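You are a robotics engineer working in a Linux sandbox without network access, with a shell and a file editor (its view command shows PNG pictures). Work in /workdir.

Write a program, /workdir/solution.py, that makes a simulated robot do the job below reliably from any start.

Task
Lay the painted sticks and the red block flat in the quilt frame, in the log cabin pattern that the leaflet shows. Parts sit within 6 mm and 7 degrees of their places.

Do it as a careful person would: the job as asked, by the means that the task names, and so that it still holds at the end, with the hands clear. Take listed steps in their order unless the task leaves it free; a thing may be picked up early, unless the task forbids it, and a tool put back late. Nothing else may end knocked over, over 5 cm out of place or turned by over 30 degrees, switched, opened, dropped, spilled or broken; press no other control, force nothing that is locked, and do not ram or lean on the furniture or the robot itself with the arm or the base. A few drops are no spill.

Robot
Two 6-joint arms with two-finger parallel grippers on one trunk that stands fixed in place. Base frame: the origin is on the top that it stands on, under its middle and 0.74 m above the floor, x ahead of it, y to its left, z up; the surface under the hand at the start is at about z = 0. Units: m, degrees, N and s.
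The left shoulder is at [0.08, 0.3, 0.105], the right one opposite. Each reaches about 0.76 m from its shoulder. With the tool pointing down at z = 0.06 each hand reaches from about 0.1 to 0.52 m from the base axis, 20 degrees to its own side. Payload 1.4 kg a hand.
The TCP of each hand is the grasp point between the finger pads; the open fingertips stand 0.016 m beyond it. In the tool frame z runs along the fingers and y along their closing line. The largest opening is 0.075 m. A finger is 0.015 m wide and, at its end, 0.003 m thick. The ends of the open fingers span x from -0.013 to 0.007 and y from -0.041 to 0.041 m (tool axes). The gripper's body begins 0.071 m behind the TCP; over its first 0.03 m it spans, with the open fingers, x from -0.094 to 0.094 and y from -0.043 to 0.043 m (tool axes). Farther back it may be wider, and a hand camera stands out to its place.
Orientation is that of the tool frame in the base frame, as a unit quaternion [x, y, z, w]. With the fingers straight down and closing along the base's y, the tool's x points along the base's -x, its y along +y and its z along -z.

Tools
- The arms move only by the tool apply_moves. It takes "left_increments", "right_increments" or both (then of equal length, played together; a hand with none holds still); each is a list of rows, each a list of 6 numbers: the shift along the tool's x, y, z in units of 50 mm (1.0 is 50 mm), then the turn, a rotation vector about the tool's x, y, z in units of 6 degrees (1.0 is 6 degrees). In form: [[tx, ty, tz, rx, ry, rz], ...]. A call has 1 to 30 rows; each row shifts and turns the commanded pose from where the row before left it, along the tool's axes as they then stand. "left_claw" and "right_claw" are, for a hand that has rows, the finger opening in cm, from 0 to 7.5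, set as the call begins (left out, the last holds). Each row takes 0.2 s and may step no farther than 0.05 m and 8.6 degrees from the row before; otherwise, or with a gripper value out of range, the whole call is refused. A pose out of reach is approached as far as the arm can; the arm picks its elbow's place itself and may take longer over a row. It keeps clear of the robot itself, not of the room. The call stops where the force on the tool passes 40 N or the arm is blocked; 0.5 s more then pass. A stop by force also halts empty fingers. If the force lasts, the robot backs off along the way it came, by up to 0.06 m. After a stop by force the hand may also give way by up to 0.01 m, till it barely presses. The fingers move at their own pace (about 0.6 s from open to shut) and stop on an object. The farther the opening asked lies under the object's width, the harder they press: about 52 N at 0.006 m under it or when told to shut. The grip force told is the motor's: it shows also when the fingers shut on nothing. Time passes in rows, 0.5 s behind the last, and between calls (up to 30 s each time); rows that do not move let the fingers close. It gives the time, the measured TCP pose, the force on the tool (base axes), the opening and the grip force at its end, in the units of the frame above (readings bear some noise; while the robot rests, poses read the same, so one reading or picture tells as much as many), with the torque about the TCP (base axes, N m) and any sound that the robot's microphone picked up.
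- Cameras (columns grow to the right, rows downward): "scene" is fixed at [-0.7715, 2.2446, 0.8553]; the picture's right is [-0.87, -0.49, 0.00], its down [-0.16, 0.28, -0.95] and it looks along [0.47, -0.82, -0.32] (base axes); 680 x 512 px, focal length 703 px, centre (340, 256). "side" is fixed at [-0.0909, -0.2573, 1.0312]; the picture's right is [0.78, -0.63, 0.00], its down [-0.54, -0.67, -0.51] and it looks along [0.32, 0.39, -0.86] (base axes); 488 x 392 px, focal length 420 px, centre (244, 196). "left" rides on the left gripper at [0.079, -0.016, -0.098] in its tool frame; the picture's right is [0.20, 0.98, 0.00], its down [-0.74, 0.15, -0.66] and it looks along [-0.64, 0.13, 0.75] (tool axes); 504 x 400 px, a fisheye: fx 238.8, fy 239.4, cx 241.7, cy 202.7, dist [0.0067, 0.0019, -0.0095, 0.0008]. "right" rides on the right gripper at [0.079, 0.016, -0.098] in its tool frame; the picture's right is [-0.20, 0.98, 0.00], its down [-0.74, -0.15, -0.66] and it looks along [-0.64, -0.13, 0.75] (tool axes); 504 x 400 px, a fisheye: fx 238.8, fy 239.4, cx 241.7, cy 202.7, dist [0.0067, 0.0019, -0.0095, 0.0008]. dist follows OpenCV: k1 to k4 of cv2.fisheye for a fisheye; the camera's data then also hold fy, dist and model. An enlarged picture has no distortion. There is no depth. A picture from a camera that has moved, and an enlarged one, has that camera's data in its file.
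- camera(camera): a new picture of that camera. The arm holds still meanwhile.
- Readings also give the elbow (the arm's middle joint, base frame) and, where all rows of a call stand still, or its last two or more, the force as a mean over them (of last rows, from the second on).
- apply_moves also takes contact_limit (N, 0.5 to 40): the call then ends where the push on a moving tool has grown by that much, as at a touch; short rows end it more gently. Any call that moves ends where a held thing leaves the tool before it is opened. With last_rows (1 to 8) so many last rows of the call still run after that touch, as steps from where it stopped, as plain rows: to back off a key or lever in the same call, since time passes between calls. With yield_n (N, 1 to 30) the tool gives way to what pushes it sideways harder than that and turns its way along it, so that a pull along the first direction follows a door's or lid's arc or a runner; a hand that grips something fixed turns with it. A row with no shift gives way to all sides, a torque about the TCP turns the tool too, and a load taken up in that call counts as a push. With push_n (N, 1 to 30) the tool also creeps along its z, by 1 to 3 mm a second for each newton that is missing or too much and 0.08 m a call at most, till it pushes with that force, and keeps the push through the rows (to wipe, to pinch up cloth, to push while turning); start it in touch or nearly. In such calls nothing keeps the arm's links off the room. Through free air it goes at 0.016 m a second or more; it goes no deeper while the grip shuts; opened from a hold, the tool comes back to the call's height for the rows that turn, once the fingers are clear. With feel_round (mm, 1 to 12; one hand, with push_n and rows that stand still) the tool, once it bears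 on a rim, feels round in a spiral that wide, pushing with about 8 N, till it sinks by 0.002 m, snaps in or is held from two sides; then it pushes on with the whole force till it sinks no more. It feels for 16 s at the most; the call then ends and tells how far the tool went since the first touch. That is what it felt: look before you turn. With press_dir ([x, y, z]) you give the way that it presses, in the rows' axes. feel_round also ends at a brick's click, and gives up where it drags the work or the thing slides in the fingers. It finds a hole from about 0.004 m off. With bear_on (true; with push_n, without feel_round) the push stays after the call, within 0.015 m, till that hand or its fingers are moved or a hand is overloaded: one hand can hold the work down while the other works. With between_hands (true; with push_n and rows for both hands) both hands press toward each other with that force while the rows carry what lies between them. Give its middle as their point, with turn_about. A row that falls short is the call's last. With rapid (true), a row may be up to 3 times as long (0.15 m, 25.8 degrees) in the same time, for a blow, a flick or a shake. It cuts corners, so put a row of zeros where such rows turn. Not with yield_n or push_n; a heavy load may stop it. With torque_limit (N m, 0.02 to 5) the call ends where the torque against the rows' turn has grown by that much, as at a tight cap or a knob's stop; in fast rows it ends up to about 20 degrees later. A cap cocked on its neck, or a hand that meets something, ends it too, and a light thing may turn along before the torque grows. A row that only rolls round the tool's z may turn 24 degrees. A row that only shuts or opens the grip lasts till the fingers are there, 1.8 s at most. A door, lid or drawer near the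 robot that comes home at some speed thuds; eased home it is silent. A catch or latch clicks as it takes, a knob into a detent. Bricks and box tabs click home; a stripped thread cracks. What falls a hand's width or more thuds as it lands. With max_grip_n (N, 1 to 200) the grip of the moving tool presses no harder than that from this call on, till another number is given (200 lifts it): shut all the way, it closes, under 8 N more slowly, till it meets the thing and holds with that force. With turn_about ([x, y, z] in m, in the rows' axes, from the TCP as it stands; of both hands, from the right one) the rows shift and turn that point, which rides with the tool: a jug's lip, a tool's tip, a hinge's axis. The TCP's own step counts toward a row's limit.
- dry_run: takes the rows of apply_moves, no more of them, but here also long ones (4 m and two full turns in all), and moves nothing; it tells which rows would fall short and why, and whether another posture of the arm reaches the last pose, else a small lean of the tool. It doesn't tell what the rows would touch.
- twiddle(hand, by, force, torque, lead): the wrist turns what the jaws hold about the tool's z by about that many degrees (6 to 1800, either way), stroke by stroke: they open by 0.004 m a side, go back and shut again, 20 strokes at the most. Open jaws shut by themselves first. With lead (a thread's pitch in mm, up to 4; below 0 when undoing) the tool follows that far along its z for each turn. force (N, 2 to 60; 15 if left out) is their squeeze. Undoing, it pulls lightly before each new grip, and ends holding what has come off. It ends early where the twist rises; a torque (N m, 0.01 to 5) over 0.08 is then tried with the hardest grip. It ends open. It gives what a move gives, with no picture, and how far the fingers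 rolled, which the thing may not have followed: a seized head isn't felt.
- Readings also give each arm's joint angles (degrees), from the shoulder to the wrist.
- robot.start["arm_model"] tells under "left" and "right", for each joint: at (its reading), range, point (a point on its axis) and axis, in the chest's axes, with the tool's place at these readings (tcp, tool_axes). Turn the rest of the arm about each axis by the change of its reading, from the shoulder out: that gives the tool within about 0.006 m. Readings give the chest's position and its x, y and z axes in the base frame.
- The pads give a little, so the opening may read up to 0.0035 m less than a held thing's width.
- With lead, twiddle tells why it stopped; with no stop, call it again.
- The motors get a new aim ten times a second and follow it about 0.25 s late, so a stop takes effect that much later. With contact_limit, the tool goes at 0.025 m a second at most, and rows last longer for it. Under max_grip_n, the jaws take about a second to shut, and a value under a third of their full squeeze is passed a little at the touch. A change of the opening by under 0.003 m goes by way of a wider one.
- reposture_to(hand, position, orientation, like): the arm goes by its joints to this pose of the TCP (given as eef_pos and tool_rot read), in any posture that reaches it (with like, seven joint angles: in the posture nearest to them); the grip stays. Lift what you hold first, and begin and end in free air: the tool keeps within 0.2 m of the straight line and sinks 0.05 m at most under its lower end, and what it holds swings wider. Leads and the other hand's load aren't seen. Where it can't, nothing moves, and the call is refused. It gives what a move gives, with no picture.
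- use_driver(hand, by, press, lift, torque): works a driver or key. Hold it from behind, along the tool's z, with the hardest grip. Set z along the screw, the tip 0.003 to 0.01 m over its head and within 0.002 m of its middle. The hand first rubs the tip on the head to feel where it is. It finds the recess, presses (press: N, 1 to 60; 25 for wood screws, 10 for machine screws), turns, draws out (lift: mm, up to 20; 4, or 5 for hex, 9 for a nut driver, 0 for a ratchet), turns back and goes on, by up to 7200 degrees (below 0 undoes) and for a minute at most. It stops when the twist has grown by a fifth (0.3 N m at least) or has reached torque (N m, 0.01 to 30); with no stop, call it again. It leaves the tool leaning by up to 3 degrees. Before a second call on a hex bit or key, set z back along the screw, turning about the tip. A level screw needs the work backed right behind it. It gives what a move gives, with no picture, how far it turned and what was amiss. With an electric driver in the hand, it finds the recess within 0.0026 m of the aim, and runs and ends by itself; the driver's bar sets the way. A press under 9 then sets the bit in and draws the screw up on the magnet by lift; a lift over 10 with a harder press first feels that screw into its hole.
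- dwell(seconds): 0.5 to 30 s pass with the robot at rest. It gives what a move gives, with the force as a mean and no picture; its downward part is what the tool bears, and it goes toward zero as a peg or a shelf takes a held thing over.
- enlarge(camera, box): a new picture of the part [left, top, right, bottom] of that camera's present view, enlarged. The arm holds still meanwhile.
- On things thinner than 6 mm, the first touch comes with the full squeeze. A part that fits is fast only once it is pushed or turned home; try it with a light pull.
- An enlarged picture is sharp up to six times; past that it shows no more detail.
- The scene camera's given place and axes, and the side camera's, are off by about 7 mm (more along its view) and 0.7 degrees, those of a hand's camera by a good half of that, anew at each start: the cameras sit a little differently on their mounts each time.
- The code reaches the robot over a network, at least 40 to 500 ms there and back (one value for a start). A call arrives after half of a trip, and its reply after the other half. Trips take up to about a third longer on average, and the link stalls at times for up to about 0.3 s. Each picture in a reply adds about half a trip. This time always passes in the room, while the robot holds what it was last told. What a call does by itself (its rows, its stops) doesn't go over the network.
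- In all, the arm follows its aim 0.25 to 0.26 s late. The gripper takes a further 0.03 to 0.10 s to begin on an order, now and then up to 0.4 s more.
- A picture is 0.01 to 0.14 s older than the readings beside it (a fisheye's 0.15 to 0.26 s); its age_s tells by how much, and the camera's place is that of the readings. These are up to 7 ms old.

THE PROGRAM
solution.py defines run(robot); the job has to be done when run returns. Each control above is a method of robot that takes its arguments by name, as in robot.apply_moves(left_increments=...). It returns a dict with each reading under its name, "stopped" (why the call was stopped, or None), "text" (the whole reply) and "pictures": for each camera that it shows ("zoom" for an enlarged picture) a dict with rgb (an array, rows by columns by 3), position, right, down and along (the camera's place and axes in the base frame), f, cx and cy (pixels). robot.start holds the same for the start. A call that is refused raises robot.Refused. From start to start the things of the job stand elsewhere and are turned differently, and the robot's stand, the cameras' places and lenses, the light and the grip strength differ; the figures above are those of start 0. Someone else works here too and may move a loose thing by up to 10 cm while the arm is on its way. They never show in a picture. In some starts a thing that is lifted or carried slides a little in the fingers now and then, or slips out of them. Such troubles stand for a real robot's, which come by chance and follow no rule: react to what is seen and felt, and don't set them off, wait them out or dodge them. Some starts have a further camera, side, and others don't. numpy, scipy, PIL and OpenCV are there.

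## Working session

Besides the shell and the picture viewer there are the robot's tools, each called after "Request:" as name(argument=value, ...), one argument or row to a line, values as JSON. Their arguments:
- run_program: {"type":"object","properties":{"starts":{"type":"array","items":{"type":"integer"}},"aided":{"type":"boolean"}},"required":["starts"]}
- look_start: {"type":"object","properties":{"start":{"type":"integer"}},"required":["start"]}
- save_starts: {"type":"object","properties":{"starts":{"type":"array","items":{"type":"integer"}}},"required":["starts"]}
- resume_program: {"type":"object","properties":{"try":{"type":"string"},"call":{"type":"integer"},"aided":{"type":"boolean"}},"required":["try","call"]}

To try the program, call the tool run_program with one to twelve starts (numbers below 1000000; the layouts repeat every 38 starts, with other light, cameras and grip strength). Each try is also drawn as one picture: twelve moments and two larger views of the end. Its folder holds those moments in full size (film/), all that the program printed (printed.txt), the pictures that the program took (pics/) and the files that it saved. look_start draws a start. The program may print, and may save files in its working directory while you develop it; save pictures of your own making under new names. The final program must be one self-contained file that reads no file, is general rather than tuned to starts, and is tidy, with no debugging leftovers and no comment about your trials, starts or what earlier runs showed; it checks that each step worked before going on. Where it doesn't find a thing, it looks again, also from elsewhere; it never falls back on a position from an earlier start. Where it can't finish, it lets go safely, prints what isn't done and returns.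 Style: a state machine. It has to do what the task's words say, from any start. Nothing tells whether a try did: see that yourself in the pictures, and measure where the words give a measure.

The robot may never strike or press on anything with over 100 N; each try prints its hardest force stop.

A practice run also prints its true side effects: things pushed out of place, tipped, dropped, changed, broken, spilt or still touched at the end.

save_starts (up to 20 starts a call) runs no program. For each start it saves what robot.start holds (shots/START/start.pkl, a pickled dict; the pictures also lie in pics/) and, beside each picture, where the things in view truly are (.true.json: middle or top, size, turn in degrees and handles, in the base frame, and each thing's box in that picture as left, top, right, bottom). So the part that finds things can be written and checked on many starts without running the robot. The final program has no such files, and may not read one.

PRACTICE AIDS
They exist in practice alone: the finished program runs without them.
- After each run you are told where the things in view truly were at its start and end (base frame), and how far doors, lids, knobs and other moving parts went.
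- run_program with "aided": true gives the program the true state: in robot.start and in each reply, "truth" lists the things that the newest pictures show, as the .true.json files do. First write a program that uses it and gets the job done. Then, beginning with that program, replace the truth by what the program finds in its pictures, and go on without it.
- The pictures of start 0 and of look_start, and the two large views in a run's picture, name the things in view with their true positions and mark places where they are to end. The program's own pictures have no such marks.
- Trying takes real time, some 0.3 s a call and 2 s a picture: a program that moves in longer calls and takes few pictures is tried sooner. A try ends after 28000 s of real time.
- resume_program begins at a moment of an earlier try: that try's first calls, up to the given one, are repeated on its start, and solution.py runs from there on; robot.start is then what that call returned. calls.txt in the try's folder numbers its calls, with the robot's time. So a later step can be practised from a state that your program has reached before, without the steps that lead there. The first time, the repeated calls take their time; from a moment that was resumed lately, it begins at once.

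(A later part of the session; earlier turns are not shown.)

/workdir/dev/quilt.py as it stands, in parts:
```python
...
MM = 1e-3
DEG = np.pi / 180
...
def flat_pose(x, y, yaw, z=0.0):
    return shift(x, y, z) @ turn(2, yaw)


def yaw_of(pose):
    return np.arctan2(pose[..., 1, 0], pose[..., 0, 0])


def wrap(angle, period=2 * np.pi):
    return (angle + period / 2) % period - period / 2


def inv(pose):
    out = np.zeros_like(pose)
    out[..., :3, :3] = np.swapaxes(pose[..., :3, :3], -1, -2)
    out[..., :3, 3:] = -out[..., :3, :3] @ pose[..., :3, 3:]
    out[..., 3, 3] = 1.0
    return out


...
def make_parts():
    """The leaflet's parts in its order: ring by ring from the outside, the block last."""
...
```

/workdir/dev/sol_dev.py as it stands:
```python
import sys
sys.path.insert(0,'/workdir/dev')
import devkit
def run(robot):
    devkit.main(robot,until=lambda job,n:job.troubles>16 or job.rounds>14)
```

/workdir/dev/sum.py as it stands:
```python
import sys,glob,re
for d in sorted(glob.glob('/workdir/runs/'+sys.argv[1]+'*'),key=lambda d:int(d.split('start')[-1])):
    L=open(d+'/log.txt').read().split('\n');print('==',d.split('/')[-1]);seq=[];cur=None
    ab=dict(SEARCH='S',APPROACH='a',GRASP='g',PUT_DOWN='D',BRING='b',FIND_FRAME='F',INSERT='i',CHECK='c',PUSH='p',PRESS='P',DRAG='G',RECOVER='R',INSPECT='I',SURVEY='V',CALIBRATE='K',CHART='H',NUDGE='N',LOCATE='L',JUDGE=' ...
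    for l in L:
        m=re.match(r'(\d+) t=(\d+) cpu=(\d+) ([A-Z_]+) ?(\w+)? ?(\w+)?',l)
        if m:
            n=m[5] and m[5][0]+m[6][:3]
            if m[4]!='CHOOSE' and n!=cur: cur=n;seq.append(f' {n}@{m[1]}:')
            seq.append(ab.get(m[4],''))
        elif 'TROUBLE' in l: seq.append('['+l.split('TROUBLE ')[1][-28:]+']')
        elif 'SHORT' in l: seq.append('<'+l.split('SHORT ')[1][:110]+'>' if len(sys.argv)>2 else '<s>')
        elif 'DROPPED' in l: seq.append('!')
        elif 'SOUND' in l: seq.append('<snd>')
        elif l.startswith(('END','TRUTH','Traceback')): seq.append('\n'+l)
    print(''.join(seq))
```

Request:
run_program(
  starts=[96,97,99,100,101,102,103,104,105,106,107,108],
)

```text
start 96: the program ran to its end; ended at 1634 s after 1001 calls; force stops 0; side effects: none; picture: runs/040_start96/film.png
truly, at the start (base frame, m): quilt frame middle [0.311, 0.247, 0.01], turned -95.0 degrees; red block middle [0.381, 0.426, 0.014], turned -30.0 degrees; short yellow stick middle [0.331, 0.651, 0.014], turned 135.0 degrees; long yellow stick middle [0.59, 0.584, 0.009], turned -161.0 degrees; short teal stick middle [0.136, 0.098, 0.009], turned -70.0 degrees; long teal stick middle [0.481, 0.158, 0.009], turned -35.0 degrees; short pink stick middle [0.477, 0.35, 0.009], turned -15.0 degrees; long pink stick middle [0.245, 0.64, 0.014], turned -16.0 degrees; short purple stick middle [0.122, 0.0, 0.009], turned 79.0 degrees; long purple stick middle [0.439, -0.032, 0.014], turned -1.0 degrees; short beige stick middle [0.332, 0.815, 0.009], turned 28.0 degrees; long beige stick middle [0.519, 0.725, 0.009], turned -179.0 degrees; short blue stick middle [0.292, -0.031, 0.014], turned -1.0 degrees; long blue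 stick middle [0.42, -0.132, 0.014], turned -1.0 degrees; short white stick middle [0.109, 0.478, 0.009], turned 126.0 degrees; long white stick middle [0.418, 0.569, 0.014], turned -160.0 degrees
truly, at the end (base frame, m): quilt frame middle [0.311, 0.246, 0.01], turned -95.0 degrees; red block middle [0.309, 0.245, 0.02], turned -4.0 degrees; short yellow stick middle [0.307, 0.218, 0.02], turned -4.0 degrees; long yellow stick middle [0.339, 0.234, 0.02], turned 85.0 degrees; short teal stick middle [0.322, 0.274, 0.02], turned -5.0 degrees; long teal stick middle [0.282, 0.249, 0.02], turned 85.0 degrees; short pink stick middle [0.307, 0.2, 0.02], turned -5.0 degrees; long pink stick middle [0.356, 0.233, 0.02], turned -95.0 degrees; short purple stick middle [0.324, 0.292, 0.02], turned 175.0 degrees; long purple stick middle [0.265, 0.251, 0.02], turned 85.0 degrees; short beige stick middle [0.305, 0.183, 0.02], turned -5.0 degrees; long beige stick middle [0.374, 0.232, 0.02], turned 85.0 degrees; short blue stick middle [0.326, 0.309, 0.02], turned -5.0 degrees; long blue stick middle [0.247, 0.251, 0.02], turned 85.0 degrees; short white stick middle [0.304, 0.165, 0.02], turned -5.0 degrees; long white stick middle [0.392, 0.232, 0.02], turned 85.0 degrees
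long beige stick: the fingers came down on something
All parts lie in the frame.

start 97: the program ran to its end; ended at 2213 s after 1208 calls; force stops 0; side effects: none; picture: runs/040_start97/film.png
truly, at the start (base frame, m): quilt frame middle [0.315, 0.173, 0.01], turned -89.0 degrees; red block middle [0.484, 0.171, 0.009], turned 52.0 degrees; short yellow stick middle [0.139, 0.354, 0.009], turned 146.0 degrees; long yellow stick middle [0.321, 0.583, 0.014], turned -153.0 degrees; short teal stick middle [0.36, 0.007, 0.014], turned 173.0 degrees; long teal stick middle [0.252, -0.002, 0.014], turned 137.0 degrees; short pink stick middle [0.306, 0.383, 0.014], turned -166.0 degrees; long pink stick middle [0.648, 0.564, 0.009], turned 107.0 degrees; short purple stick middle [0.175, -0.214, 0.009], turned -77.0 degrees; long purple stick middle [0.428, -0.07, 0.014], turned 0.0 degrees; short beige stick middle [0.272, 0.535, 0.014], turned 0.0 degrees; long beige stick middle [0.419, 0.435, 0.014], turned 0.0 degrees; short blue stick middle [0.311, -0.218, 0.014], turned -1.0 degrees; long blue stick middle [0.49, -0.336, 0.009], turned 34.0 degrees; short white stick middle [0.27, 0.722, 0.009], turned -42.0 degrees; long white stick middle [0.401, 0.485, 0.014], turned 0.0 degrees
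truly, at the end (base frame, m): quilt frame middle [0.315, 0.174, 0.01], turned -90.0 degrees; red block middle [0.313, 0.176, 0.02], turned -90.0 degrees; short yellow stick middle [0.313, 0.146, 0.02], turned 0.0 degrees; long yellow stick middle [0.344, 0.166, 0.02], turned 90.0 degrees; short teal stick middle [0.325, 0.203, 0.02], turned -180.0 degrees; long teal stick middle [0.286, 0.175, 0.02], turned 90.0 degrees; short pink stick middle [0.315, 0.128, 0.02], turned -180.0 degrees; long pink stick middle [0.361, 0.167, 0.02], turned -90.0 degrees; short purple stick middle [0.324, 0.221, 0.02], turned 0.0 degrees; long purple stick middle [0.269, 0.173, 0.02], turned 90.0 degrees; short beige stick middle [0.316, 0.11, 0.02], turned 0.0 degrees; long beige stick middle [0.379, 0.166, 0.02], turned -90.0 degrees; short blue stick middle [0.324, 0.238, 0.02], turned 0.0 degrees; long blue stick middle [0.251, 0.173, 0.02], turned 90.0 degrees; short white stick middle [0.316, 0.093, 0.02], turned 0.0 degrees; long white stick middle [0.397, 0.166, 0.02], turned -90.0 degrees
All parts lie in the frame.

start 99: the program ran to its end; ended at 1675 s after 1014 calls; force stops 0; side effects: none; picture: runs/040_start99/film.png
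truly, at the start (base frame, m): quilt frame middle [0.399, 0.203, 0.01], turned -92.0 degrees; red block middle [0.183, 0.278, 0.009], turned 99.0 degrees; short yellow stick middle [0.114, 0.52, 0.009], turned -84.0 degrees; long yellow stick middle [0.418, 0.56, 0.014], turned 144.0 degrees; short teal stick middle [0.29, -0.321, 0.009], turned -167.0 degrees; long teal stick middle [0.286, 0.015, 0.014], turned 176.0 degrees; short pink stick middle [0.446, 0.5, 0.014], turned 26.0 degrees; long pink stick middle [0.367, 0.379, 0.014], turned -163.0 degrees; short purple stick middle [0.106, -0.066, 0.009], turned -70.0 degrees; long purple stick middle [0.406, -0.036, 0.014], turned 36.0 degrees; short beige stick middle [0.614, 0.509, 0.009], turned 143.0 degrees; long beige stick middle [0.428, 0.45, 0.014], turned 12.0 degrees; short blue stick middle [0.269, -0.087, 0.014], turned -178.0 degrees; long blue stick middle [0.41, -0.17, 0.014], turned 0.0 degrees; short white stick middle [0.229, 0.706, 0.009], turned -170.0 degrees; long white stick middle [0.3, 0.518, 0.014], turned -157.0 degrees
truly, at the end (base frame, m): quilt frame middle [0.399, 0.202, 0.01], turned -92.0 degrees; red block middle [0.398, 0.2, 0.02], turned -92.0 degrees; short yellow stick middle [0.396, 0.174, 0.02], turned 178.0 degrees; long yellow stick middle [0.428, 0.194, 0.02], turned 88.0 degrees; short teal stick middle [0.407, 0.231, 0.02], turned 178.0 degrees; long teal stick middle [0.37, 0.204, 0.02], turned 88.0 degrees; short pink stick middle [0.397, 0.156, 0.02], turned -2.0 degrees; long pink stick middle [0.445, 0.192, 0.02], turned 88.0 degrees; short purple stick middle [0.408, 0.248, 0.02], turned -2.0 degrees; long purple stick middle [0.353, 0.204, 0.02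], turned -92.0 degrees; short beige stick middle [0.398, 0.138, 0.02], turned 178.0 degrees; long beige stick middle [0.463, 0.191, 0.02], turned -92.0 degrees; short blue stick middle [0.411, 0.266, 0.02], turned 178.0 degrees; long blue stick middle [0.335, 0.204, 0.02], turned 88.0 degrees; short white stick middle [0.397, 0.121, 0.02], turned 178.0 degrees; long white stick middle [0.48, 0.191, 0.02], turned 88.0 degrees
short beige stick: the fingers came down on something
All parts lie in the frame.

start 100: the program ran to its end; ended at 1738 s after 1107 calls; force stops 0; side effects: none; picture: runs/040_start100/film.png
truly, at the start (base frame, m): quilt frame middle [0.318, 0.275, 0.01], turned -90.0 degrees; red block middle [0.531, 0.59, 0.009], turned 4.0 degrees; short yellow stick middle [0.157, 0.345, 0.009], turned -126.0 degrees; long yellow stick middle [0.407, 0.513, 0.014], turned -79.0 degrees; short teal stick middle [0.142, 0.223, 0.009], turned -53.0 degrees; long teal stick middle [0.461, 0.122, 0.014], turned -160.0 degrees; short pink stick middle [0.298, 0.47, 0.014], turned 162.0 degrees; long pink stick middle [0.409, 0.433, 0.009], turned -178.0 degrees; short purple stick middle [0.359, -0.148, 0.009], turned -3.0 degrees; long purple stick middle [0.434, 0.033, 0.014], turned 0.0 degrees; short beige stick middle [0.08, 0.493, 0.009], turned 53.0 degrees; long beige stick middle [0.417, 0.807, 0.009], turned 16.0 degrees; short blue stick middle [0.113, 0.072, 0.009], turned 100.0 degrees; long blue stick middle [0.416, -0.067, 0.014], turned 0.0 degrees; short white stick middle [0.292, 0.642, 0.014], turned -17.0 degrees; long white stick middle [0.401, 0.585, 0.014], turned 0.0 degrees
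truly, at the end (base frame, m): quilt frame middle [0.318, 0.275, 0.01], turned -90.0 degrees; red block middle [0.316, 0.273, 0.02], turned 0.0 degrees; short yellow stick middle [0.317, 0.246, 0.02], turned 179.0 degrees; long yellow stick middle [0.347, 0.268, 0.02], turned 90.0 degrees; short teal stick middle [0.328, 0.304, 0.02], turned 0.0 degrees; long teal stick middle [0.289, 0.276, 0.02], turned -90.0 degrees; short pink stick middle [0.319, 0.228, 0.02], turned 180.0 degrees; long pink stick middle [0.364, 0.265, 0.02], turned -90.0 degrees; short purple stick middle [0.329, 0.321, 0.02], turned 0.0 degrees; long purple stick middle [0.272, 0.276, 0.02], turned 90.0 degrees; short beige stick middle [0.318, 0.211, 0.02], turned 0.0 degrees; long beige stick middle [0.382, 0.265, 0.02], turned -90.0 degrees; short blue stick middle [0.328, 0.339, 0.02], turned 180.0 degrees; long blue stick middle [0.254, 0.275, 0.02], turned 90.0 degrees; short white stick middle [0.317, 0.193, 0.02], turned 0.0 degrees; long white stick middle [0.4, 0.265, 0.02], turned -90.0 degrees
long blue stick: the fingers came down on something
long beige stick: the fingers came down on something
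All parts lie in the frame.

start 101: the program ran to its end; ended at 2463 s after 1331 calls; force stops 0; side effects: none; picture: runs/040_start101/film.png
truly, at the start (base frame, m): quilt frame middle [0.314, 0.168, 0.01], turned -89.0 degrees; red block middle [0.156, 0.173, 0.009], turned 65.0 degrees; short yellow stick middle [0.397, 0.42, 0.014], turned -20.0 degrees; long yellow stick middle [0.471, 0.656, 0.009], turned -172.0 degrees; short teal stick middle [0.104, -0.134, 0.009], turned -137.0 degrees; long teal stick middle [0.427, 0.027, 0.014], turned -174.0 degrees; short pink stick middle [0.456, 0.552, 0.014], turned 101.0 degrees; long pink stick middle [0.336, 0.372, 0.014], turned -164.0 degrees; short purple stick middle [0.375, -0.052, 0.014], turned -111.0 degrees; long purple stick middle [0.428, -0.288, 0.009], turned -155.0 degrees; short beige stick middle [0.339, 0.488, 0.014], turned 174.0 degrees; long beige stick middle [0.352, 0.522, 0.014], turned -3.0 degrees; short blue stick middle [0.471, 0.149, 0.009], turned -106.0 degrees; long blue stick middle [0.429, -0.191, 0.014], turned 168.0 degrees; short white stick middle [0.282, 0.571, 0.014], turned -4.0 degrees; long white stick middle [0.664, 0.517, 0.009], turned -100.0 degrees
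truly, at the end (base frame, m): quilt frame middle [0.314, 0.168, 0.01], turned -89.0 degrees; red block middle [0.312, 0.167, 0.02], turned -90.0 degrees; short yellow stick middle [0.312, 0.14, 0.02], turned 1.0 degrees; long yellow stick middle [0.343, 0.158, 0.02], turned 91.0 degrees; short teal stick middle [0.324, 0.197, 0.02], turned 1.0 degrees; long teal stick middle [0.285, 0.17, 0.02], turned 91.0 degrees; short pink stick middle [0.314, 0.122, 0.02], turned -179.0 degrees; long pink stick middle [0.361, 0.159, 0.02], turned 91.0 degrees; short purple stick middle [0.324, 0.215, 0.02], turned 1.0 degrees; long purple stick middle [0.268, 0.167, 0.02], turned -89.0 degrees; short beige stick middle [0.313, 0.104, 0.02], turned -179.0 degrees; long beige stick middle [0.378, 0.16, 0.02], turned -89.0 degrees; short blue stick middle [0.323, 0.233, 0.02], turned -179.0 degrees; long blue stick middle [0.25, 0.167, 0.02], turned -89.0 degrees; short white stick middle [0.315, 0.087, 0.02], turned 1.0 degrees; long white stick middle [0.396, 0.161, 0.02], turned 91.0 degrees
long white stick: it is not where it was thought
long white stick: it is not where it was thought
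long white stick: the left arm has no free way
long white stick: the frame is not to be seen
long white stick: the frame is not to be seen
long white stick: the left arm has no free way
long white stick: the left arm has no free way
long white stick: the left arm has no free way
long white stick: the left arm has no free way
long purple stick: it did not go down
long purple stick: it did not go down
long purple stick: it did not go down
All parts lie in the frame.

start 102: the program ran to its end; ended at 1766 s after 1157 calls; force stops 0; side effects: none; picture: runs/040_start102/film.png
truly, at the start (base frame, m): quilt frame middle [0.265, 0.245, 0.01], turned -90.0 degrees; red block middle [0.194, 0.547, 0.014], turned 163.0 degrees; short yellow stick middle [0.294, 0.592, 0.014], turned -142.0 degrees; long yellow stick middle [0.593, 0.577, 0.009], turned -93.0 degrees; short teal stick middle [0.334, -0.221, 0.009], turned 15.0 degrees; long teal stick middle [0.379, 0.052, 0.014], turned -60.0 degrees; short pink stick middle [0.287, 0.38, 0.009], turned -174.0 degrees; long pink stick middle [0.347, 0.615, 0.014], turned 98.0 degrees; short purple stick middle [0.287, 0.109, 0.009], turned -4.0 degrees; long purple stick middle [0.443, 0.218, 0.009], turned 63.0 degrees; short beige stick middle [0.204, 0.618, 0.014], turned 156.0 degrees; long beige stick middle [0.408, 0.459, 0.014], turned 126.0 degrees; short blue stick middle [0.35, -0.113, 0.014], turned 0.0 degrees; long blue stick middle [0.184, -0.217, 0.009], turned 19.0 degrees; short white stick middle [0.037, 0.5, 0.009], turned -82.0 degrees; long white stick middle [0.351, 0.535, 0.014], turned 0.0 degrees
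truly, at the end (base frame, m): quilt frame middle [0.265, 0.245, 0.01], turned -90.0 degrees; red block middle [0.263, 0.244, 0.02], turned 90.0 degrees; short yellow stick middle [0.263, 0.216, 0.02], turned -180.0 degrees; long yellow stick middle [0.294, 0.235, 0.02], turned 90.0 degrees; short teal stick middle [0.275, 0.274, 0.02], turned 0.0 degrees; long teal stick middle [0.236, 0.244, 0.02], turned -90.0 degrees; short pink stick middle [0.263, 0.199, 0.02], turned 180.0 degrees; long pink stick middle [0.311, 0.236, 0.02], turned -90.0 degrees; short purple stick middle [0.275, 0.291, 0.02], turned 0.0 degrees; long purple stick middle [0.218, 0.245, 0.02], turned -90.0 degrees; short beige stick middle [0.264, 0.181, 0.02], turned 0.0 degrees; long beige stick middle [0.329, 0.236, 0.02], turned 90.0 degrees; short blue stick middle [0.275, 0.309, 0.02], turned 0.0 degrees; long blue stick middle [0.201, 0.245, 0.02], turned 90.0 degrees; short white stick middle [0.264, 0.163, 0.02], turned 180.0 degrees; long white stick middle [0.346, 0.236, 0.02], turned -90.0 degrees
All parts lie in the frame.

start 103: the program ran to its end; ended at 1853 s after 1011 calls; force stops 0; side effects: none; picture: runs/040_start103/film.png
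truly, at the start (base frame, m): quilt frame middle [0.32, 0.179, 0.01], turned -86.0 degrees; red block middle [0.239, 0.371, 0.014], turned -32.0 degrees; short yellow stick middle [0.223, 0.531, 0.014], turned 112.0 degrees; long yellow stick middle [0.473, 0.694, 0.009], turned -117.0 degrees; short teal stick middle [0.266, -0.072, 0.014], turned 129.0 degrees; long teal stick middle [0.236, -0.154, 0.014], turned 61.0 degrees; short pink stick middle [0.234, 0.649, 0.009], turned 24.0 degrees; long pink stick middle [0.323, 0.374, 0.014], turned 10.0 degrees; short purple stick middle [0.427, -0.157, 0.014], turned 6.0 degrees; long purple stick middle [0.254, 0.015, 0.014], turned 174.0 degrees; short beige stick middle [0.658, 0.518, 0.009], turned -115.0 degrees; long beige stick middle [0.413, 0.431, 0.014], turned 0.0 degrees; short blue stick middle [0.114, -0.094, 0.009], turned 108.0 degrees; long blue stick middle [0.346, -0.203, 0.014], turned 0.0 degrees; short white stick middle [0.348, 0.577, 0.014], turned 8.0 degrees; long white stick middle [0.395, 0.481, 0.014], turned 0.0 degrees
truly, at the end (base frame, m): quilt frame middle [0.32, 0.178, 0.01], turned -86.0 degrees; red block middle [0.318, 0.179, 0.02], turned 5.0 degrees; short yellow stick middle [0.32, 0.149, 0.02], turned 4.0 degrees; long yellow stick middle [0.35, 0.171, 0.02], turned 94.0 degrees; short teal stick middle [0.329, 0.208, 0.02], turned -176.0 degrees; long teal stick middle [0.292, 0.175, 0.02], turned 94.0 degrees; short pink stick middle [0.322, 0.132, 0.02], turned 4.0 degrees; long pink stick middle [0.367, 0.172, 0.02], turned -86.0 degrees; short purple stick middle [0.324, 0.225, 0.02], turned 4.0 degrees; long purple stick middle [0.274, 0.176, 0.02], turned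 94.0 degrees; short beige stick middle [0.324, 0.114, 0.02], turned -176.0 degrees; long beige stick middle [0.385, 0.174, 0.02], turned -86.0 degrees; short blue stick middle [0.325, 0.243, 0.02], turned -176.0 degrees; long blue stick middle [0.256, 0.173, 0.02], turned 94.0 degrees; short white stick middle [0.326, 0.097, 0.02], turned 4.0 degrees; long white stick middle [0.402, 0.176, 0.02], turned -86.0 degrees
All parts lie in the frame.

start 104: the program ran to its end; ended at 1765 s after 1148 calls; force stops 0; side effects: none; picture: runs/040_start104/film.png
truly, at the start (base frame, m): quilt frame middle [0.327, 0.186, 0.01], turned -92.0 degrees; red block middle [0.352, 0.539, 0.014], turned 15.0 degrees; short yellow stick middle [0.139, 0.339, 0.009], turned 134.0 degrees; long yellow stick middle [0.23, 0.414, 0.014], turned -145.0 degrees; short teal stick middle [0.447, 0.001, 0.014], turned -178.0 degrees; long teal stick middle [0.463, 0.223, 0.009], turned 89.0 degrees; short pink stick middle [0.152, 0.252, 0.009], turned -3.0 degrees; long pink stick middle [0.517, 0.662, 0.009], turned -168.0 degrees; short purple stick middle [0.142, -0.087, 0.009], turned -88.0 degrees; long purple stick middle [0.435, -0.08, 0.014], turned 1.0 degrees; short beige stick middle [0.33, 0.67, 0.009], turned 13.0 degrees; long beige stick middle [0.297, 0.452, 0.014], turned 89.0 degrees; short blue stick middle [0.288, -0.082, 0.014], turned 1.0 degrees; long blue stick middle [0.396, -0.174, 0.014], turned -142.0 degrees; short white stick middle [0.63, 0.663, 0.009], turned 107.0 degrees; long white stick middle [0.323, 0.325, 0.009], turned 0.0 degrees
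truly, at the end (base frame, m): quilt frame middle [0.327, 0.186, 0.01], turned -92.0 degrees; red block middle [0.326, 0.186, 0.02], turned 179.0 degrees; short yellow stick middle [0.325, 0.157, 0.02], turned -2.0 degrees; long yellow stick middle [0.356, 0.175, 0.02], turned 88.0 degrees; short teal stick middle [0.335, 0.214, 0.02], turned 178.0 degrees; long teal stick middle [0.299, 0.187, 0.02], turned 88.0 degrees; short pink stick middle [0.324, 0.14, 0.02], turned -2.0 degrees; long pink stick middle [0.373, 0.177, 0.02], turned 88.0 degrees; short purple stick middle [0.337, 0.232, 0.02], turned -2.0 degrees; long purple stick middle [0.281, 0.186, 0.02], turned 88.0 degrees; short beige stick middle [0.324, 0.122, 0.02], turned -2.0 degrees; long beige stick middle [0.391, 0.174, 0.02], turned -92.0 degrees; short blue stick middle [0.338, 0.25, 0.02], turned -2.0 degrees; long blue stick middle [0.263, 0.187, 0.02], turned -92.0 degrees; short white stick middle [0.324, 0.104, 0.02], turned -2.0 degrees; long white stick middle [0.408, 0.174, 0.02], turned -92.0 degrees
short black stick: the fingers came down on something
All parts lie in the frame.

start 105: the program ran to its end; ended at 1628 s after 1064 calls; force stops 0; side effects: none; picture: runs/040_start105/film.png
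truly, at the start (base frame, m): quilt frame middle [0.315, 0.195, 0.01], turned -90.0 degrees; red block middle [0.399, 0.553, 0.014], turned -154.0 degrees; short yellow stick middle [0.116, 0.451, 0.009], turned -171.0 degrees; long yellow stick middle [0.431, 0.388, 0.014], turned 4.0 degrees; short teal stick middle [0.4, -0.367, 0.009], turned 38.0 degrees; long teal stick middle [0.454, 0.004, 0.014], turned 52.0 degrees; short pink stick middle [0.309, 0.52, 0.014], turned -116.0 degrees; long pink stick middle [0.485, 0.249, 0.009], turned -54.0 degrees; short purple stick middle [0.435, -0.247, 0.009], turned -2.0 degrees; long purple stick middle [0.428, -0.07, 0.014], turned 0.0 degrees; short beige stick middle [0.255, 0.565, 0.014], turned -91.0 degrees; long beige stick middle [0.419, 0.435, 0.014], turned 0.0 degrees; short blue stick middle [0.281, -0.07, 0.014], turned 0.0 degrees; long blue stick middle [0.41, -0.17, 0.014], turned 0.0 degrees; short white stick middle [0.512, 0.763, 0.009], turned 68.0 degrees; long white stick middle [0.567, 0.48, 0.009], turned 73.0 degrees
truly, at the end (base frame, m): quilt frame middle [0.315, 0.195, 0.01], turned -90.0 degrees; red block middle [0.313, 0.194, 0.02], turned 0.0 degrees; short yellow stick middle [0.314, 0.166, 0.02], turned 180.0 degrees; long yellow stick middle [0.344, 0.184, 0.02], turned -90.0 degrees; short teal stick middle [0.322, 0.224, 0.02], turned 0.0 degrees; long teal stick middle [0.286, 0.193, 0.02], turned 90.0 degrees; short pink stick middle [0.314, 0.148, 0.02], turned 180.0 degrees; long pink stick middle [0.361, 0.188, 0.02], turned -90.0 degrees; short purple stick middle [0.325, 0.241, 0.02], turned 180.0 degrees; long purple stick middle [0.269, 0.196, 0.02], turned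 -90.0 degrees; short beige stick middle [0.314, 0.131, 0.02], turned 180.0 degrees; long beige stick middle [0.379, 0.187, 0.02], turned -90.0 degrees; short blue stick middle [0.324, 0.259, 0.02], turned 0.0 degrees; long blue stick middle [0.251, 0.194, 0.02], turned 90.0 degrees; short white stick middle [0.314, 0.113, 0.02], turned 0.0 degrees; long white stick middle [0.397, 0.186, 0.02], turned -90.0 degrees
short black stick: the left arm was stopped: stopped in row 6 (left hand): the held thing left the tool; the commanded pose is now the measured one
All parts lie in the frame.

start 106: the program ran to its end; ended at 1745 s after 1247 calls; force stops 0; side effects: none; picture: runs/040_start106/film.png
truly, at the start (base frame, m): quilt frame middle [0.35, -0.115, 0.01], turned 99.0 degrees; red block middle [0.503, -0.103, 0.009], turned 180.0 degrees; short yellow stick middle [0.125, 0.151, 0.009], turned 53.0 degrees; long yellow stick middle [0.362, 0.351, 0.009], turned 128.0 degrees; short teal stick middle [0.461, -0.486, 0.014], turned 78.0 degrees; long teal stick middle [0.446, -0.32, 0.014], turned 0.0 degrees; short pink stick middle [0.141, -0.122, 0.009], turned -43.0 degrees; long pink stick middle [0.611, 0.182, 0.009], turned 133.0 degrees; short purple stick middle [0.252, -0.499, 0.014], turned 148.0 degrees; long purple stick middle [0.428, -0.37, 0.014], turned 0.0 degrees; short beige stick middle [0.299, 0.215, 0.014], turned -175.0 degrees; long beige stick middle [0.121, -0.005, 0.009], turned -80.0 degrees; short blue stick middle [0.179, -0.254, 0.009], turned 89.0 degrees; long blue stick middle [0.343, -0.622, 0.009], turned 23.0 degrees; short white stick middle [0.302, 0.265, 0.014], turned 6.0 degrees;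 long white stick middle [0.331, 0.099, 0.014], turned -151.0 degrees
truly, at the end (base frame, m): quilt frame middle [0.351, -0.115, 0.01], turned 99.0 degrees; red block middle [0.349, -0.116, 0.02], turned -171.0 degrees; short yellow stick middle [0.355, -0.143, 0.02], turned 9.0 degrees; long yellow stick middle [0.381, -0.12, 0.02], turned 99.0 degrees; short teal stick middle [0.354, -0.085, 0.02], turned -171.0 degrees; long teal stick middle [0.322, -0.118, 0.02], turned 99.0 degrees; short pink stick middle [0.357, -0.161, 0.02], turned -171.0 degrees; long pink stick middle [0.398, -0.115, 0.02], turned 99.0 degrees; short purple stick middle [0.353, -0.068, 0.02], turned -171.0 degrees; long purple stick middle [0.305, -0.121, 0.02], turned 99.0 degrees; short beige stick middle [0.361, -0.178, 0.02], turned 9.0 degrees; long beige stick middle [0.415, -0.115, 0.02], turned -81.0 degrees; short blue stick middle [0.35, -0.05, 0.02], turned 9.0 degrees; long blue stick middle [0.288, -0.126, 0.02], turned -81.0 degrees; short white stick middle [0.363, -0.196, 0.02], turned 9.0 degrees; long white stick middle [0.433, -0.112, 0.02], turned -81.0 degrees
short beige stick: it did not go down
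short beige stick: it did not go down
short beige stick: it did not go down
All parts lie in the frame.

start 107: the program ran to its end; ended at 1694 s after 1001 calls; force stops 0; side effects: none; picture: runs/040_start107/film.png
truly, at the start (base frame, m): quilt frame middle [0.312, 0.178, 0.01], turned -91.0 degrees; red block middle [0.389, 0.361, 0.014], turned 167.0 degrees; short yellow stick middle [0.524, 0.655, 0.009], turned -153.0 degrees; long yellow stick middle [0.278, 0.365, 0.014], turned -158.0 degrees; short teal stick middle [0.154, 0.21, 0.009], turned 124.0 degrees; long teal stick middle [0.476, 0.075, 0.009], turned 160.0 degrees; short pink stick middle [0.272, 0.466, 0.014], turned -114.0 degrees; long pink stick middle [0.43, 0.521, 0.014], turned 1.0 degrees; short purple stick middle [0.263, -0.17, 0.014], turned 0.0 degrees; long purple stick middle [0.445, -0.009, 0.014], turned -28.0 degrees; short beige stick middle [0.337, 0.666, 0.009], turned -8.0 degrees; long beige stick middle [0.414, 0.421, 0.014], turned 1.0 degrees; short blue stick middle [0.113, -0.085, 0.009], turned -91.0 degrees; long blue stick middle [0.41, -0.17, 0.014], turned 0.0 degrees; short white stick middle [0.334, 0.583, 0.014], turned -170.0 degrees; long white stick middle [0.395, 0.47, 0.014], turned 1.0 degrees
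truly, at the end (base frame, m): quilt frame middle [0.312, 0.178, 0.01], turned -91.0 degrees; red block middle [0.313, 0.177, 0.02], turned 177.0 degrees; short yellow stick middle [0.31, 0.15, 0.02], turned 179.0 degrees; long yellow stick middle [0.341, 0.167, 0.02], turned 89.0 degrees; short teal stick middle [0.323, 0.206, 0.02], turned 179.0 degrees; long teal stick middle [0.284, 0.179, 0.02], turned 89.0 degrees; short pink stick middle [0.311, 0.132, 0.02], turned 179.0 degrees; long pink stick middle [0.358, 0.167, 0.02], turned -91.0 degrees; short purple stick middle [0.322, 0.224, 0.02], turned 179.0 degrees; long purple stick middle [0.266, 0.18, 0.02], turned -91.0 degrees; short beige stick middle [0.311, 0.114, 0.02], turned -1.0 degrees; long beige stick middle [0.376, 0.167, 0.02], turned -91.0 degrees; short blue stick middle [0.323, 0.242, 0.02], turned -1.0 degrees; long blue stick middle [0.248, 0.179, 0.02], turned 89.0 degrees; short white stick middle [0.311, 0.096, 0.02], turned 179.0 degrees; long white stick middle [0.394, 0.167, 0.02], turned -91.0 degrees
All parts lie in the frame.

start 108: the program ran to its end; ended at 1625 s after 1024 calls; force stops 0; side effects: none; picture: runs/040_start108/film.png
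truly, at the start (base frame, m): quilt frame middle [0.312, 0.079, 0.01], turned -93.0 degrees; red block middle [0.124, 0.177, 0.009], turned 180.0 degrees; short yellow stick middle [0.462, 0.472, 0.014], turned -14.0 degrees; long yellow stick middle [0.598, 0.358, 0.009], turned 160.0 degrees; short teal stick middle [0.153, -0.222, 0.009], turned 40.0 degrees; long teal stick middle [0.248, -0.1, 0.014], turned 165.0 degrees; short pink stick middle [0.299, 0.424, 0.014], turned -44.0 degrees; long pink stick middle [0.272, 0.225, 0.009], turned 179.0 degrees; short purple stick middle [0.263, -0.27, 0.014], turned 0.0 degrees; long purple stick middle [0.434, -0.153, 0.014], turned -56.0 degrees; short beige stick middle [0.149, 0.356, 0.009], turned 103.0 degrees; long beige stick middle [0.445, 0.346, 0.014], turned 135.0 degrees; short blue stick middle [0.291, -0.199, 0.014], turned 160.0 degrees; long blue stick middle [0.364, -0.429, 0.009], turned -155.0 degrees; short white stick middle [0.309, 0.625, 0.009], turned -25.0 degrees; long white stick middle [0.514, 0.608, 0.009], turned -170.0 degrees
truly, at the end (base frame, m): quilt frame middle [0.312, 0.079, 0.01], turned -93.0 degrees; red block middle [0.311, 0.08, 0.02], turned 88.0 degrees; short yellow stick middle [0.31, 0.051, 0.02], turned -3.0 degrees; long yellow stick middle [0.34, 0.068, 0.02], turned 87.0 degrees; short teal stick middle [0.321, 0.108, 0.02], turned 177.0 degrees; long teal stick middle [0.284, 0.079, 0.02], turned -92.0 degrees; short pink stick middle [0.31, 0.033, 0.02], turned -3.0 degrees; long pink stick middle [0.358, 0.067, 0.02], turned 87.0 degrees; short purple stick middle [0.322, 0.125, 0.02], turned -3.0 degrees; long purple stick middle [0.266, 0.081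, 0.02], turned 87.0 degrees; short beige stick middle [0.308, 0.015, 0.02], turned -3.0 degrees; long beige stick middle [0.376, 0.067, 0.02], turned 87.0 degrees; short blue stick middle [0.323, 0.143, 0.02], turned 177.0 degrees; long blue stick middle [0.248, 0.082, 0.02], turned -93.0 degrees; short white stick middle [0.308, -0.002, 0.02], turned -3.0 degrees; long white stick middle [0.393, 0.067, 0.02], turned 87.0 degrees
short teal stick: the right arm fell short of its mark
All parts lie in the frame.
```

```bash
cd /workdir/dev; cat > meas.py <<'E'
"""lines: start | frame x y yaw | x y yaw of red, syel, lyel, stea, ltea, spin, lpin, spur, lpur, sbei, lbei, sblu, lblu, swhi, lwhi (mm, deg)"""
import sys
from quilt import *
parts=make_parts()[::-1][:15]
for line in sys.stdin:
    if not line.strip(): continue
    s,rest=line.split('|',1);v=np.array(rest.replace('|',' ').replace(',',' ').split(),float).reshape(16,3)
    F=flat_pose(*v[0,:2]*MM,wrap(v[0,2]*DEG,np.pi/2));out=[]
    for p,(x,y,a) in zip(parts,v[1:]):
        o=inv(F@p.slot)@flat_pose(x*MM,y*MM,a*DEG);out.append((np.hypot(*o[:2,3])/MM,abs(wrap(yaw_of(o),p.period))/DEG))
    out=np.array(out);print(s,'worst %.1f mm (%s), %.0f deg'%(out[:,0].max(),parts[out[:,0].argmax()].name,out[:,1].max()))
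E
python meas.py <<'E'
96|311 246 -95|309 245 -4,307 218 -4,339 234 85,322 274 -5,282 249 85,307 200 -5,356 233 -95,324 292 175,265 251 85,305 183 -5,374 232 85,326 309 -5,247 251 85,304 165 -5,392 232 85
97|315 174 -90|313 176 -90,313 146 0,344 166 90,325 203 -180,286 175 90,315 128 -180,361 167 -90,324 221 0,269 173 90,316 110 0,379 166 -90,324 238 0,251 173 90,316 93 0,397 166 -90
99|399 202 -92|398 200 -92,396 174 178,428 194 88,407 231 178,370 204 88,397 156 -2,445 192 88,408 248 -2,353 204 -92,398 138 178,463 191 -92,411 266 178,335 204 88,397 121 178,480 191 88
100|318 275 -90|316 273 0,317 246 179,347 268 90,328 304 0,289 276 -90,319 228 180,364 265 -90,329 321 0,272 276 90,318 211 0,382 265 -90,328 339 180,254 275 90,317 193 0,400 265 -90
101|314 168 -89|312 167 -90,312 140 1,343 158 91,324 197 1,285 170 91,314 122 -179,361 159 91,324 215 1,268 167 -89,313 104 -179,378 160 -89,323 233 -179,250 167 -89,315 87 1,396 161 91
102|265 245 -90|263 244 90,263 216 -180,294 235 90,275 274 0,236 244 -90,263 199 180,311 236 -90,275 291 0,218 245 -90,264 181 0,329 236 90,275 309 0,201 245 90,264 163 180,346 236 -90
103|320 178 -86|318 179 5,320 149 4,350 171 94,329 208 -176,292 175 94,322 132 4,367 172 -86,324 225 4,274 176 94,324 114 -176,385 174 -86,325 243 -176,256 173 94,326 97 4,402 176 -86
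104|327 186 -92|326 186 179,325 157 -2,356 175 88,335 214 178,299 187 88,324 140 -2,373 177 88,337 232 -2,281 186 88,324 122 -2,391 174 -92,338 250 -2,263 187 -92,324 104 -2,408 174 -92
105|315 195 -90|313 194 0,314 166 180,344 184 -90,322 224 0,286 193 90,314 148 180,361 188 -90,325 241 180,269 196 -90,314 131 180,379 187 -90,324 259 0,251 194 90,314 113 0,397 186 -90
106|351 -115 99|349 -116 -171,355 -143 9,381 -120 99,354 -85 -171,322 -118 99,357 -161 -171,398 -115 99,353 -68 -171,305 -121 99,361 -178 9,415 -115 -81,350 -50 9,288 -126 -81,363 -196 9,433 -112 -81
107|312 178 -91|313 177 177,310 150 179,341 167 89,323 206 179,284 179 89,311 132 179,358 167 -91,322 224 179,266 180 -91,311 114 -1,376 167 -91,323 242 -1,248 179 89,311 96 179,394 167 -91
108|312 79 -93|311 80 88,310 51 -3,340 68 87,321 108 177,284 79 -92,310 33 -3,358 67 87,322 125 -3,266 81 87,308 15 -3,376 67 87,323 143 177,248 82 -93,308 -2 -3,393 67 87
E
ls ../runs/040_start101/pics | wc -l; ls ../runs/040_start101/pics | tail -6; ls ../runs/040_start101/film
```

```text
96 worst 2.2 mm (red block), 1 deg
97 worst 2.8 mm (red block), 0 deg
99 worst 2.2 mm (red block), 0 deg
100 worst 2.8 mm (red block), 1 deg
101 worst 2.6 mm (short yellow stick), 1 deg
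102 worst 2.2 mm (red block), 0 deg
103 worst 2.2 mm (red block), 1 deg
104 worst 2.1 mm (short teal stick), 1 deg
105 worst 2.2 mm (red block), 0 deg
106 worst 2.2 mm (red block), 0 deg
107 worst 1.7 mm (short yellow stick), 2 deg
108 worst 1.7 mm (long teal stick), 1 deg
482
987_left.json
987_left.png
991_left.json
991_left.png
996_left.json
996_left.png
00_0s.png
01_58s.png
02_115s.png
03_203s.png
04_365s.png
05_569s.png
06_876s.png
07_1080s.png
08_1330s.png
09_1639s.png
10_2015s.png
11_2463s.png
```

```bash
cd /workdir/dev; cat > last.py <<'E'
import sys,glob,cv2,numpy as np
ims=[]
for d in sorted(glob.glob('/workdir/runs/'+sys.argv[1]+'*'),key=lambda d:int(d.split('start')[-1])):
    f=max(glob.glob(d+'/pics/*.png'),key=lambda f:int(f.split('/')[-1].split('_')[0]))
    im=cv2.imread(f)[:330,60:440];im=cv2.convertScaleAbs(im,alpha=1.15)
    cv2.putText(im,d.split('start')[-1],(5,25),0,.8,(0,255,255),2);ims.append(im)
while len(ims)%4: ims.append(ims[0]*0)
cv2.imwrite('/workdir/v/a.png',np.vstack([np.hstack(ims[i:i+4]) for i in range(0,len(ims),4)]))
E
python last.py 040
```

```text
(no output)
```

View /workdir/v/a.png

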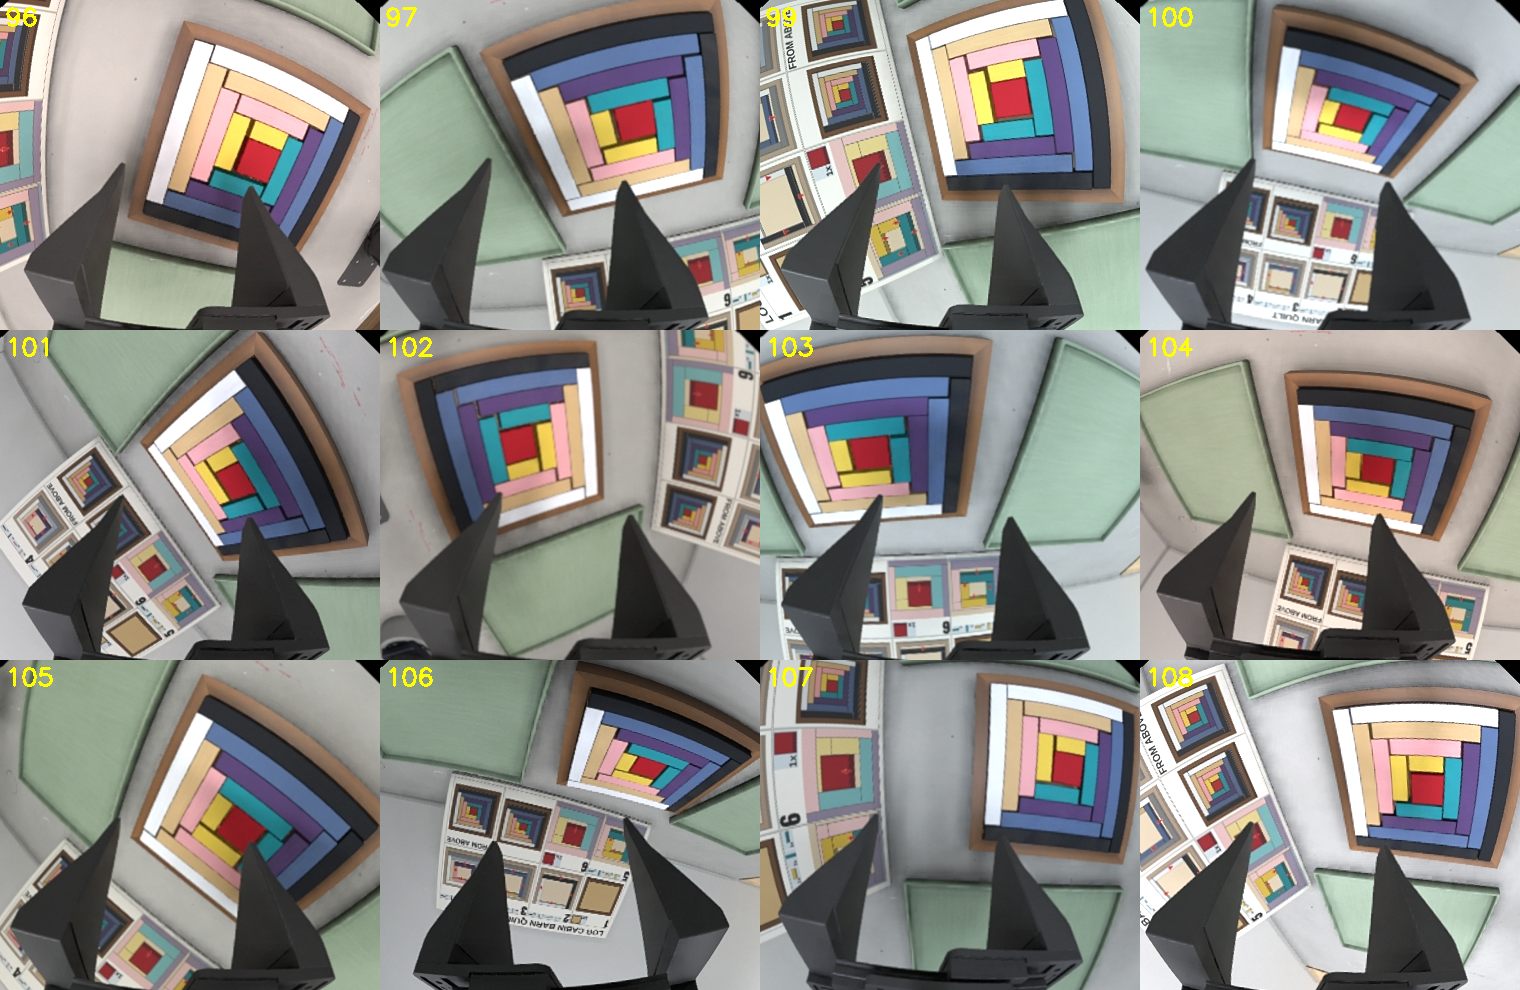

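```bash
cd /workdir; cp solution.py dev/final_040.py; cp dev/sol_dev.py solution.py
```

```text
(no output)
```

Request:
run_program(
  starts=[101,106],
)

```text
start 101: the program ran to its end; ended at 1869 s after 1032 calls; force stops 0; side effects: none; picture: runs/041_start101/film.png
truly, at the start (base frame, m): quilt frame middle [0.314, 0.168, 0.01], turned -89.0 degrees; red block middle [0.156, 0.173, 0.009], turned 65.0 degrees; short yellow stick middle [0.397, 0.42, 0.014], turned -20.0 degrees; long yellow stick middle [0.471, 0.656, 0.009], turned -172.0 degrees; short teal stick middle [0.104, -0.134, 0.009], turned -137.0 degrees; long teal stick middle [0.427, 0.027, 0.014], turned -174.0 degrees; short pink stick middle [0.456, 0.552, 0.014], turned 101.0 degrees; long pink stick middle [0.336, 0.372, 0.014], turned -164.0 degrees; short purple stick middle [0.375, -0.052, 0.014], turned -111.0 degrees; long purple stick middle [0.428, -0.288, 0.009], turned -155.0 degrees; short beige stick middle [0.339, 0.488, 0.014], turned 174.0 degrees; long beige stick middle [0.352, 0.522, 0.014], turned -3.0 degrees; short blue stick middle [0.471, 0.149, 0.009], turned -106.0 degrees; long blue stick middle [0.429, -0.191, 0.014], turned 168.0 degrees; short white stick middle [0.282, 0.571, 0.014], turned -4.0 degrees; long white stick middle [0.664, 0.517, 0.009], turned -100.0 degrees
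truly, at the end (base frame, m): quilt frame middle [0.314, 0.168, 0.01], turned -89.0 degrees; red block middle [0.313, 0.168, 0.02], turned -90.0 degrees; short yellow stick middle [0.312, 0.139, 0.02], turned 0.0 degrees; long yellow stick middle [0.343, 0.158, 0.02], turned 91.0 degrees; short teal stick middle [0.321, 0.197, 0.02], turned 1.0 degrees; long teal stick middle [0.285, 0.169, 0.02], turned -89.0 degrees; short pink stick middle [0.313, 0.122, 0.02], turned -179.0 degrees; long pink stick middle [0.36, 0.159, 0.02], turned 91.0 degrees; short purple stick middle [0.323, 0.214, 0.02], turned 1.0 degrees; long purple stick middle [0.268, 0.166, 0.02], turned -89.0 degrees; short beige stick middle [0.313, 0.104, 0.02], turned -179.0 degrees; long beige stick middle [0.378, 0.159, 0.02], turned -89.0 degrees; short blue stick middle [0.321, 0.232, 0.02], turned -179.0 degrees; long blue stick middle [0.25, 0.167, 0.02], turned -89.0 degrees; short white stick middle [0.314, 0.086, 0.02], turned 1.0 degrees; long white stick middle [0.396, 0.16, 0.02], turned 91.0 degrees
red block: its first end did not dip in
All parts lie in the frame.

start 106: the program ran to its end; ended at 1516 s after 1094 calls; force stops 0; side effects: none; picture: runs/041_start106/film.png
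truly, at the start (base frame, m): quilt frame middle [0.35, -0.115, 0.01], turned 99.0 degrees; red block middle [0.503, -0.103, 0.009], turned 180.0 degrees; short yellow stick middle [0.125, 0.151, 0.009], turned 53.0 degrees; long yellow stick middle [0.362, 0.351, 0.009], turned 128.0 degrees; short teal stick middle [0.461, -0.486, 0.014], turned 78.0 degrees; long teal stick middle [0.446, -0.32, 0.014], turned 0.0 degrees; short pink stick middle [0.141, -0.122, 0.009], turned -43.0 degrees; long pink stick middle [0.611, 0.182, 0.009], turned 133.0 degrees; short purple stick middle [0.252, -0.499, 0.014], turned 148.0 degrees; long purple stick middle [0.428, -0.37, 0.014], turned 0.0 degrees; short beige stick middle [0.299, 0.215, 0.014], turned -175.0 degrees; long beige stick middle [0.121, -0.005, 0.009], turned -80.0 degrees; short blue stick middle [0.179, -0.254, 0.009], turned 89.0 degrees; long blue stick middle [0.343, -0.622, 0.009], turned 23.0 degrees; short white stick middle [0.302, 0.265, 0.014], turned 6.0 degrees; long white stick middle [0.331, 0.099, 0.014], turned -151.0 degrees
truly, at the end (base frame, m): quilt frame middle [0.35, -0.115, 0.01], turned 99.0 degrees; red block middle [0.348, -0.116, 0.02], turned -171.0 degrees; short yellow stick middle [0.353, -0.144, 0.02], turned 9.0 degrees; long yellow stick middle [0.38, -0.118, 0.02], turned 99.0 degrees; short teal stick middle [0.354, -0.085, 0.02], turned -171.0 degrees; long teal stick middle [0.321, -0.119, 0.02], turned 99.0 degrees; short pink stick middle [0.356, -0.161, 0.02], turned -171.0 degrees; long pink stick middle [0.397, -0.115, 0.02], turned 99.0 degrees; short purple stick middle [0.351, -0.068, 0.02], turned -171.0 degrees; long purple stick middle [0.304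, -0.123, 0.02], turned 99.0 degrees; short beige stick middle [0.359, -0.178, 0.02], turned 9.0 degrees; long beige stick middle [0.415, -0.115, 0.02], turned -81.0 degrees; short blue stick middle [0.348, -0.05, 0.02], turned 9.0 degrees; long blue stick middle [0.287, -0.124, 0.02], turned -81.0 degrees; short white stick middle [0.363, -0.195, 0.02], turned 9.0 degrees; long white stick middle [0.432, -0.111, 0.02], turned -81.0 degrees
All parts lie in the frame.
```

```bash
cd /workdir; cp dev/final_040.py solution.py; python dev/sum.py 041 | sed -E 's/ [a-z]{4}@[0-9]+:(agD)?agbicpc\b//g' | cut -c1-700
```

```text
== 041_start101
VKH lwhi@214:SGagbicpc rblo@959:agbi[its first end did not dip in]RbicPcI
END 1032 1868.9 laid 17 troubles 1
== 041_start106
VKH sblu@367:aSagbicpc rblo@1038:agbicPcI
END 1094 1515.6 laid 17 troubles 0
```

```bash
cd /workdir; md5sum solution.py dev/final_040.py dev/quilt.py; for s in 101 106; do echo == $s; cat runs/040_start$s/printed.txt | head -20; grep reposture runs/040_start$s/calls.txt | awk '{printf "%s@%s ", $1,$2}'; echo; done; head -3 runs/040_start101/calls.txt; ls runs/040_start101/pics | grep png | sed 's/.png//' | sort -n | tr '\n' ' ' | cut -c1-1500
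```

```text
631d077551133518040df4eb205403cb  solution.py
631d077551133518040df4eb205403cb  dev/final_040.py
631d077551133518040df4eb205403cb  dev/quilt.py
== 101
long white stick: it is not where it was thought
long white stick: it is not where it was thought
long white stick: the left arm has no free way
long white stick: the frame is not to be seen
long white stick: the frame is not to be seen
long white stick: the left arm has no free way
long white stick: the left arm has no free way
long white stick: the left arm has no free way
long white stick: the left arm has no free way
long purple stick: it did not go down
long purple stick: it did not go down
long purple stick: it did not go down
All parts lie in the frame.
1@1.1 4@5.8 69@130.2 78@147.0 137@302.5 279@576.1 308@633.9 343@722.7 426@892.2 436@913.9 446@934.1 449@939.6 452@945.2 455@950.7 458@956.2 571@1146.6 689@1345.5 800@1540.0 819@1575.2 828@1584.8 841@1615.2 934@1771.0 1328@2455.7 
== 106
short beige stick: it did not go down
short beige stick: it did not go down
short beige stick: it did not go down
All parts lie in the frame.
1@1.0 4@4.2 667@889.0 686@917.0 707@948.1 887@1205.0 
1 1.1 s reposture_to
2 1.5 s dry_run
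3 4.8 s apply_moves
000_left 000_right 000_scene 000_side 011_left 014_left 018_left 022_left 026_left 030_left 036_right 040_right 044_right 048_right 051_right 056_right 060_right 063_right 067_right 070_right 074_right 077_right 083_right 090_left 094_left 099_left 102_left 106_left 109_left 112_left 117_left 121_left 124_left 128_left 133_right 137_right 140_right 143_right 152_right 161_right 166_right 171_right 185_right 200_left 209_left 218_left 222_left 226_left 239_left 251_left 254_left 257_left 261_left 264_left 267_left 270_left 274_left 279_right 282_right 285_right 289_right 292_right 295_right 298_right 304_left 307_left 311_left 314_left 318_left 322_left 325_left 328_left 331_left 335_left 338_left 341_left 346_right 351_right 354_right 357_right 360_right 364_right 368_right 373_left 376_left 380_left 383_left 386_left 390_left 393_left 396_left 400_left 403_left 406_left 409_left 414_right 417_right 420_right 424_right 427_right 430_right 433_right 438_left 442_left 445_left 448_left 452_left 460_left 472_left 475_left 477_left 478_left 479_left 480_left 481_left 482_left 483_left 485_left 487_left 488_left 489_left 491_left 492_left 493_left 494_left 496_left 499_left 502_left 505_left 508_left 512_left 524_left 532_left 537_left 541_left 555_left 566_left 574_left 583_left 587_left 591_left 602_left 613_left 625_right 635_right 639_right 643_right 657_right 671_left 679_left 687_left 691_left 696_left 707_left 718_left 726_left 737_left 741_left 746_left 757_left 769_left 7
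```

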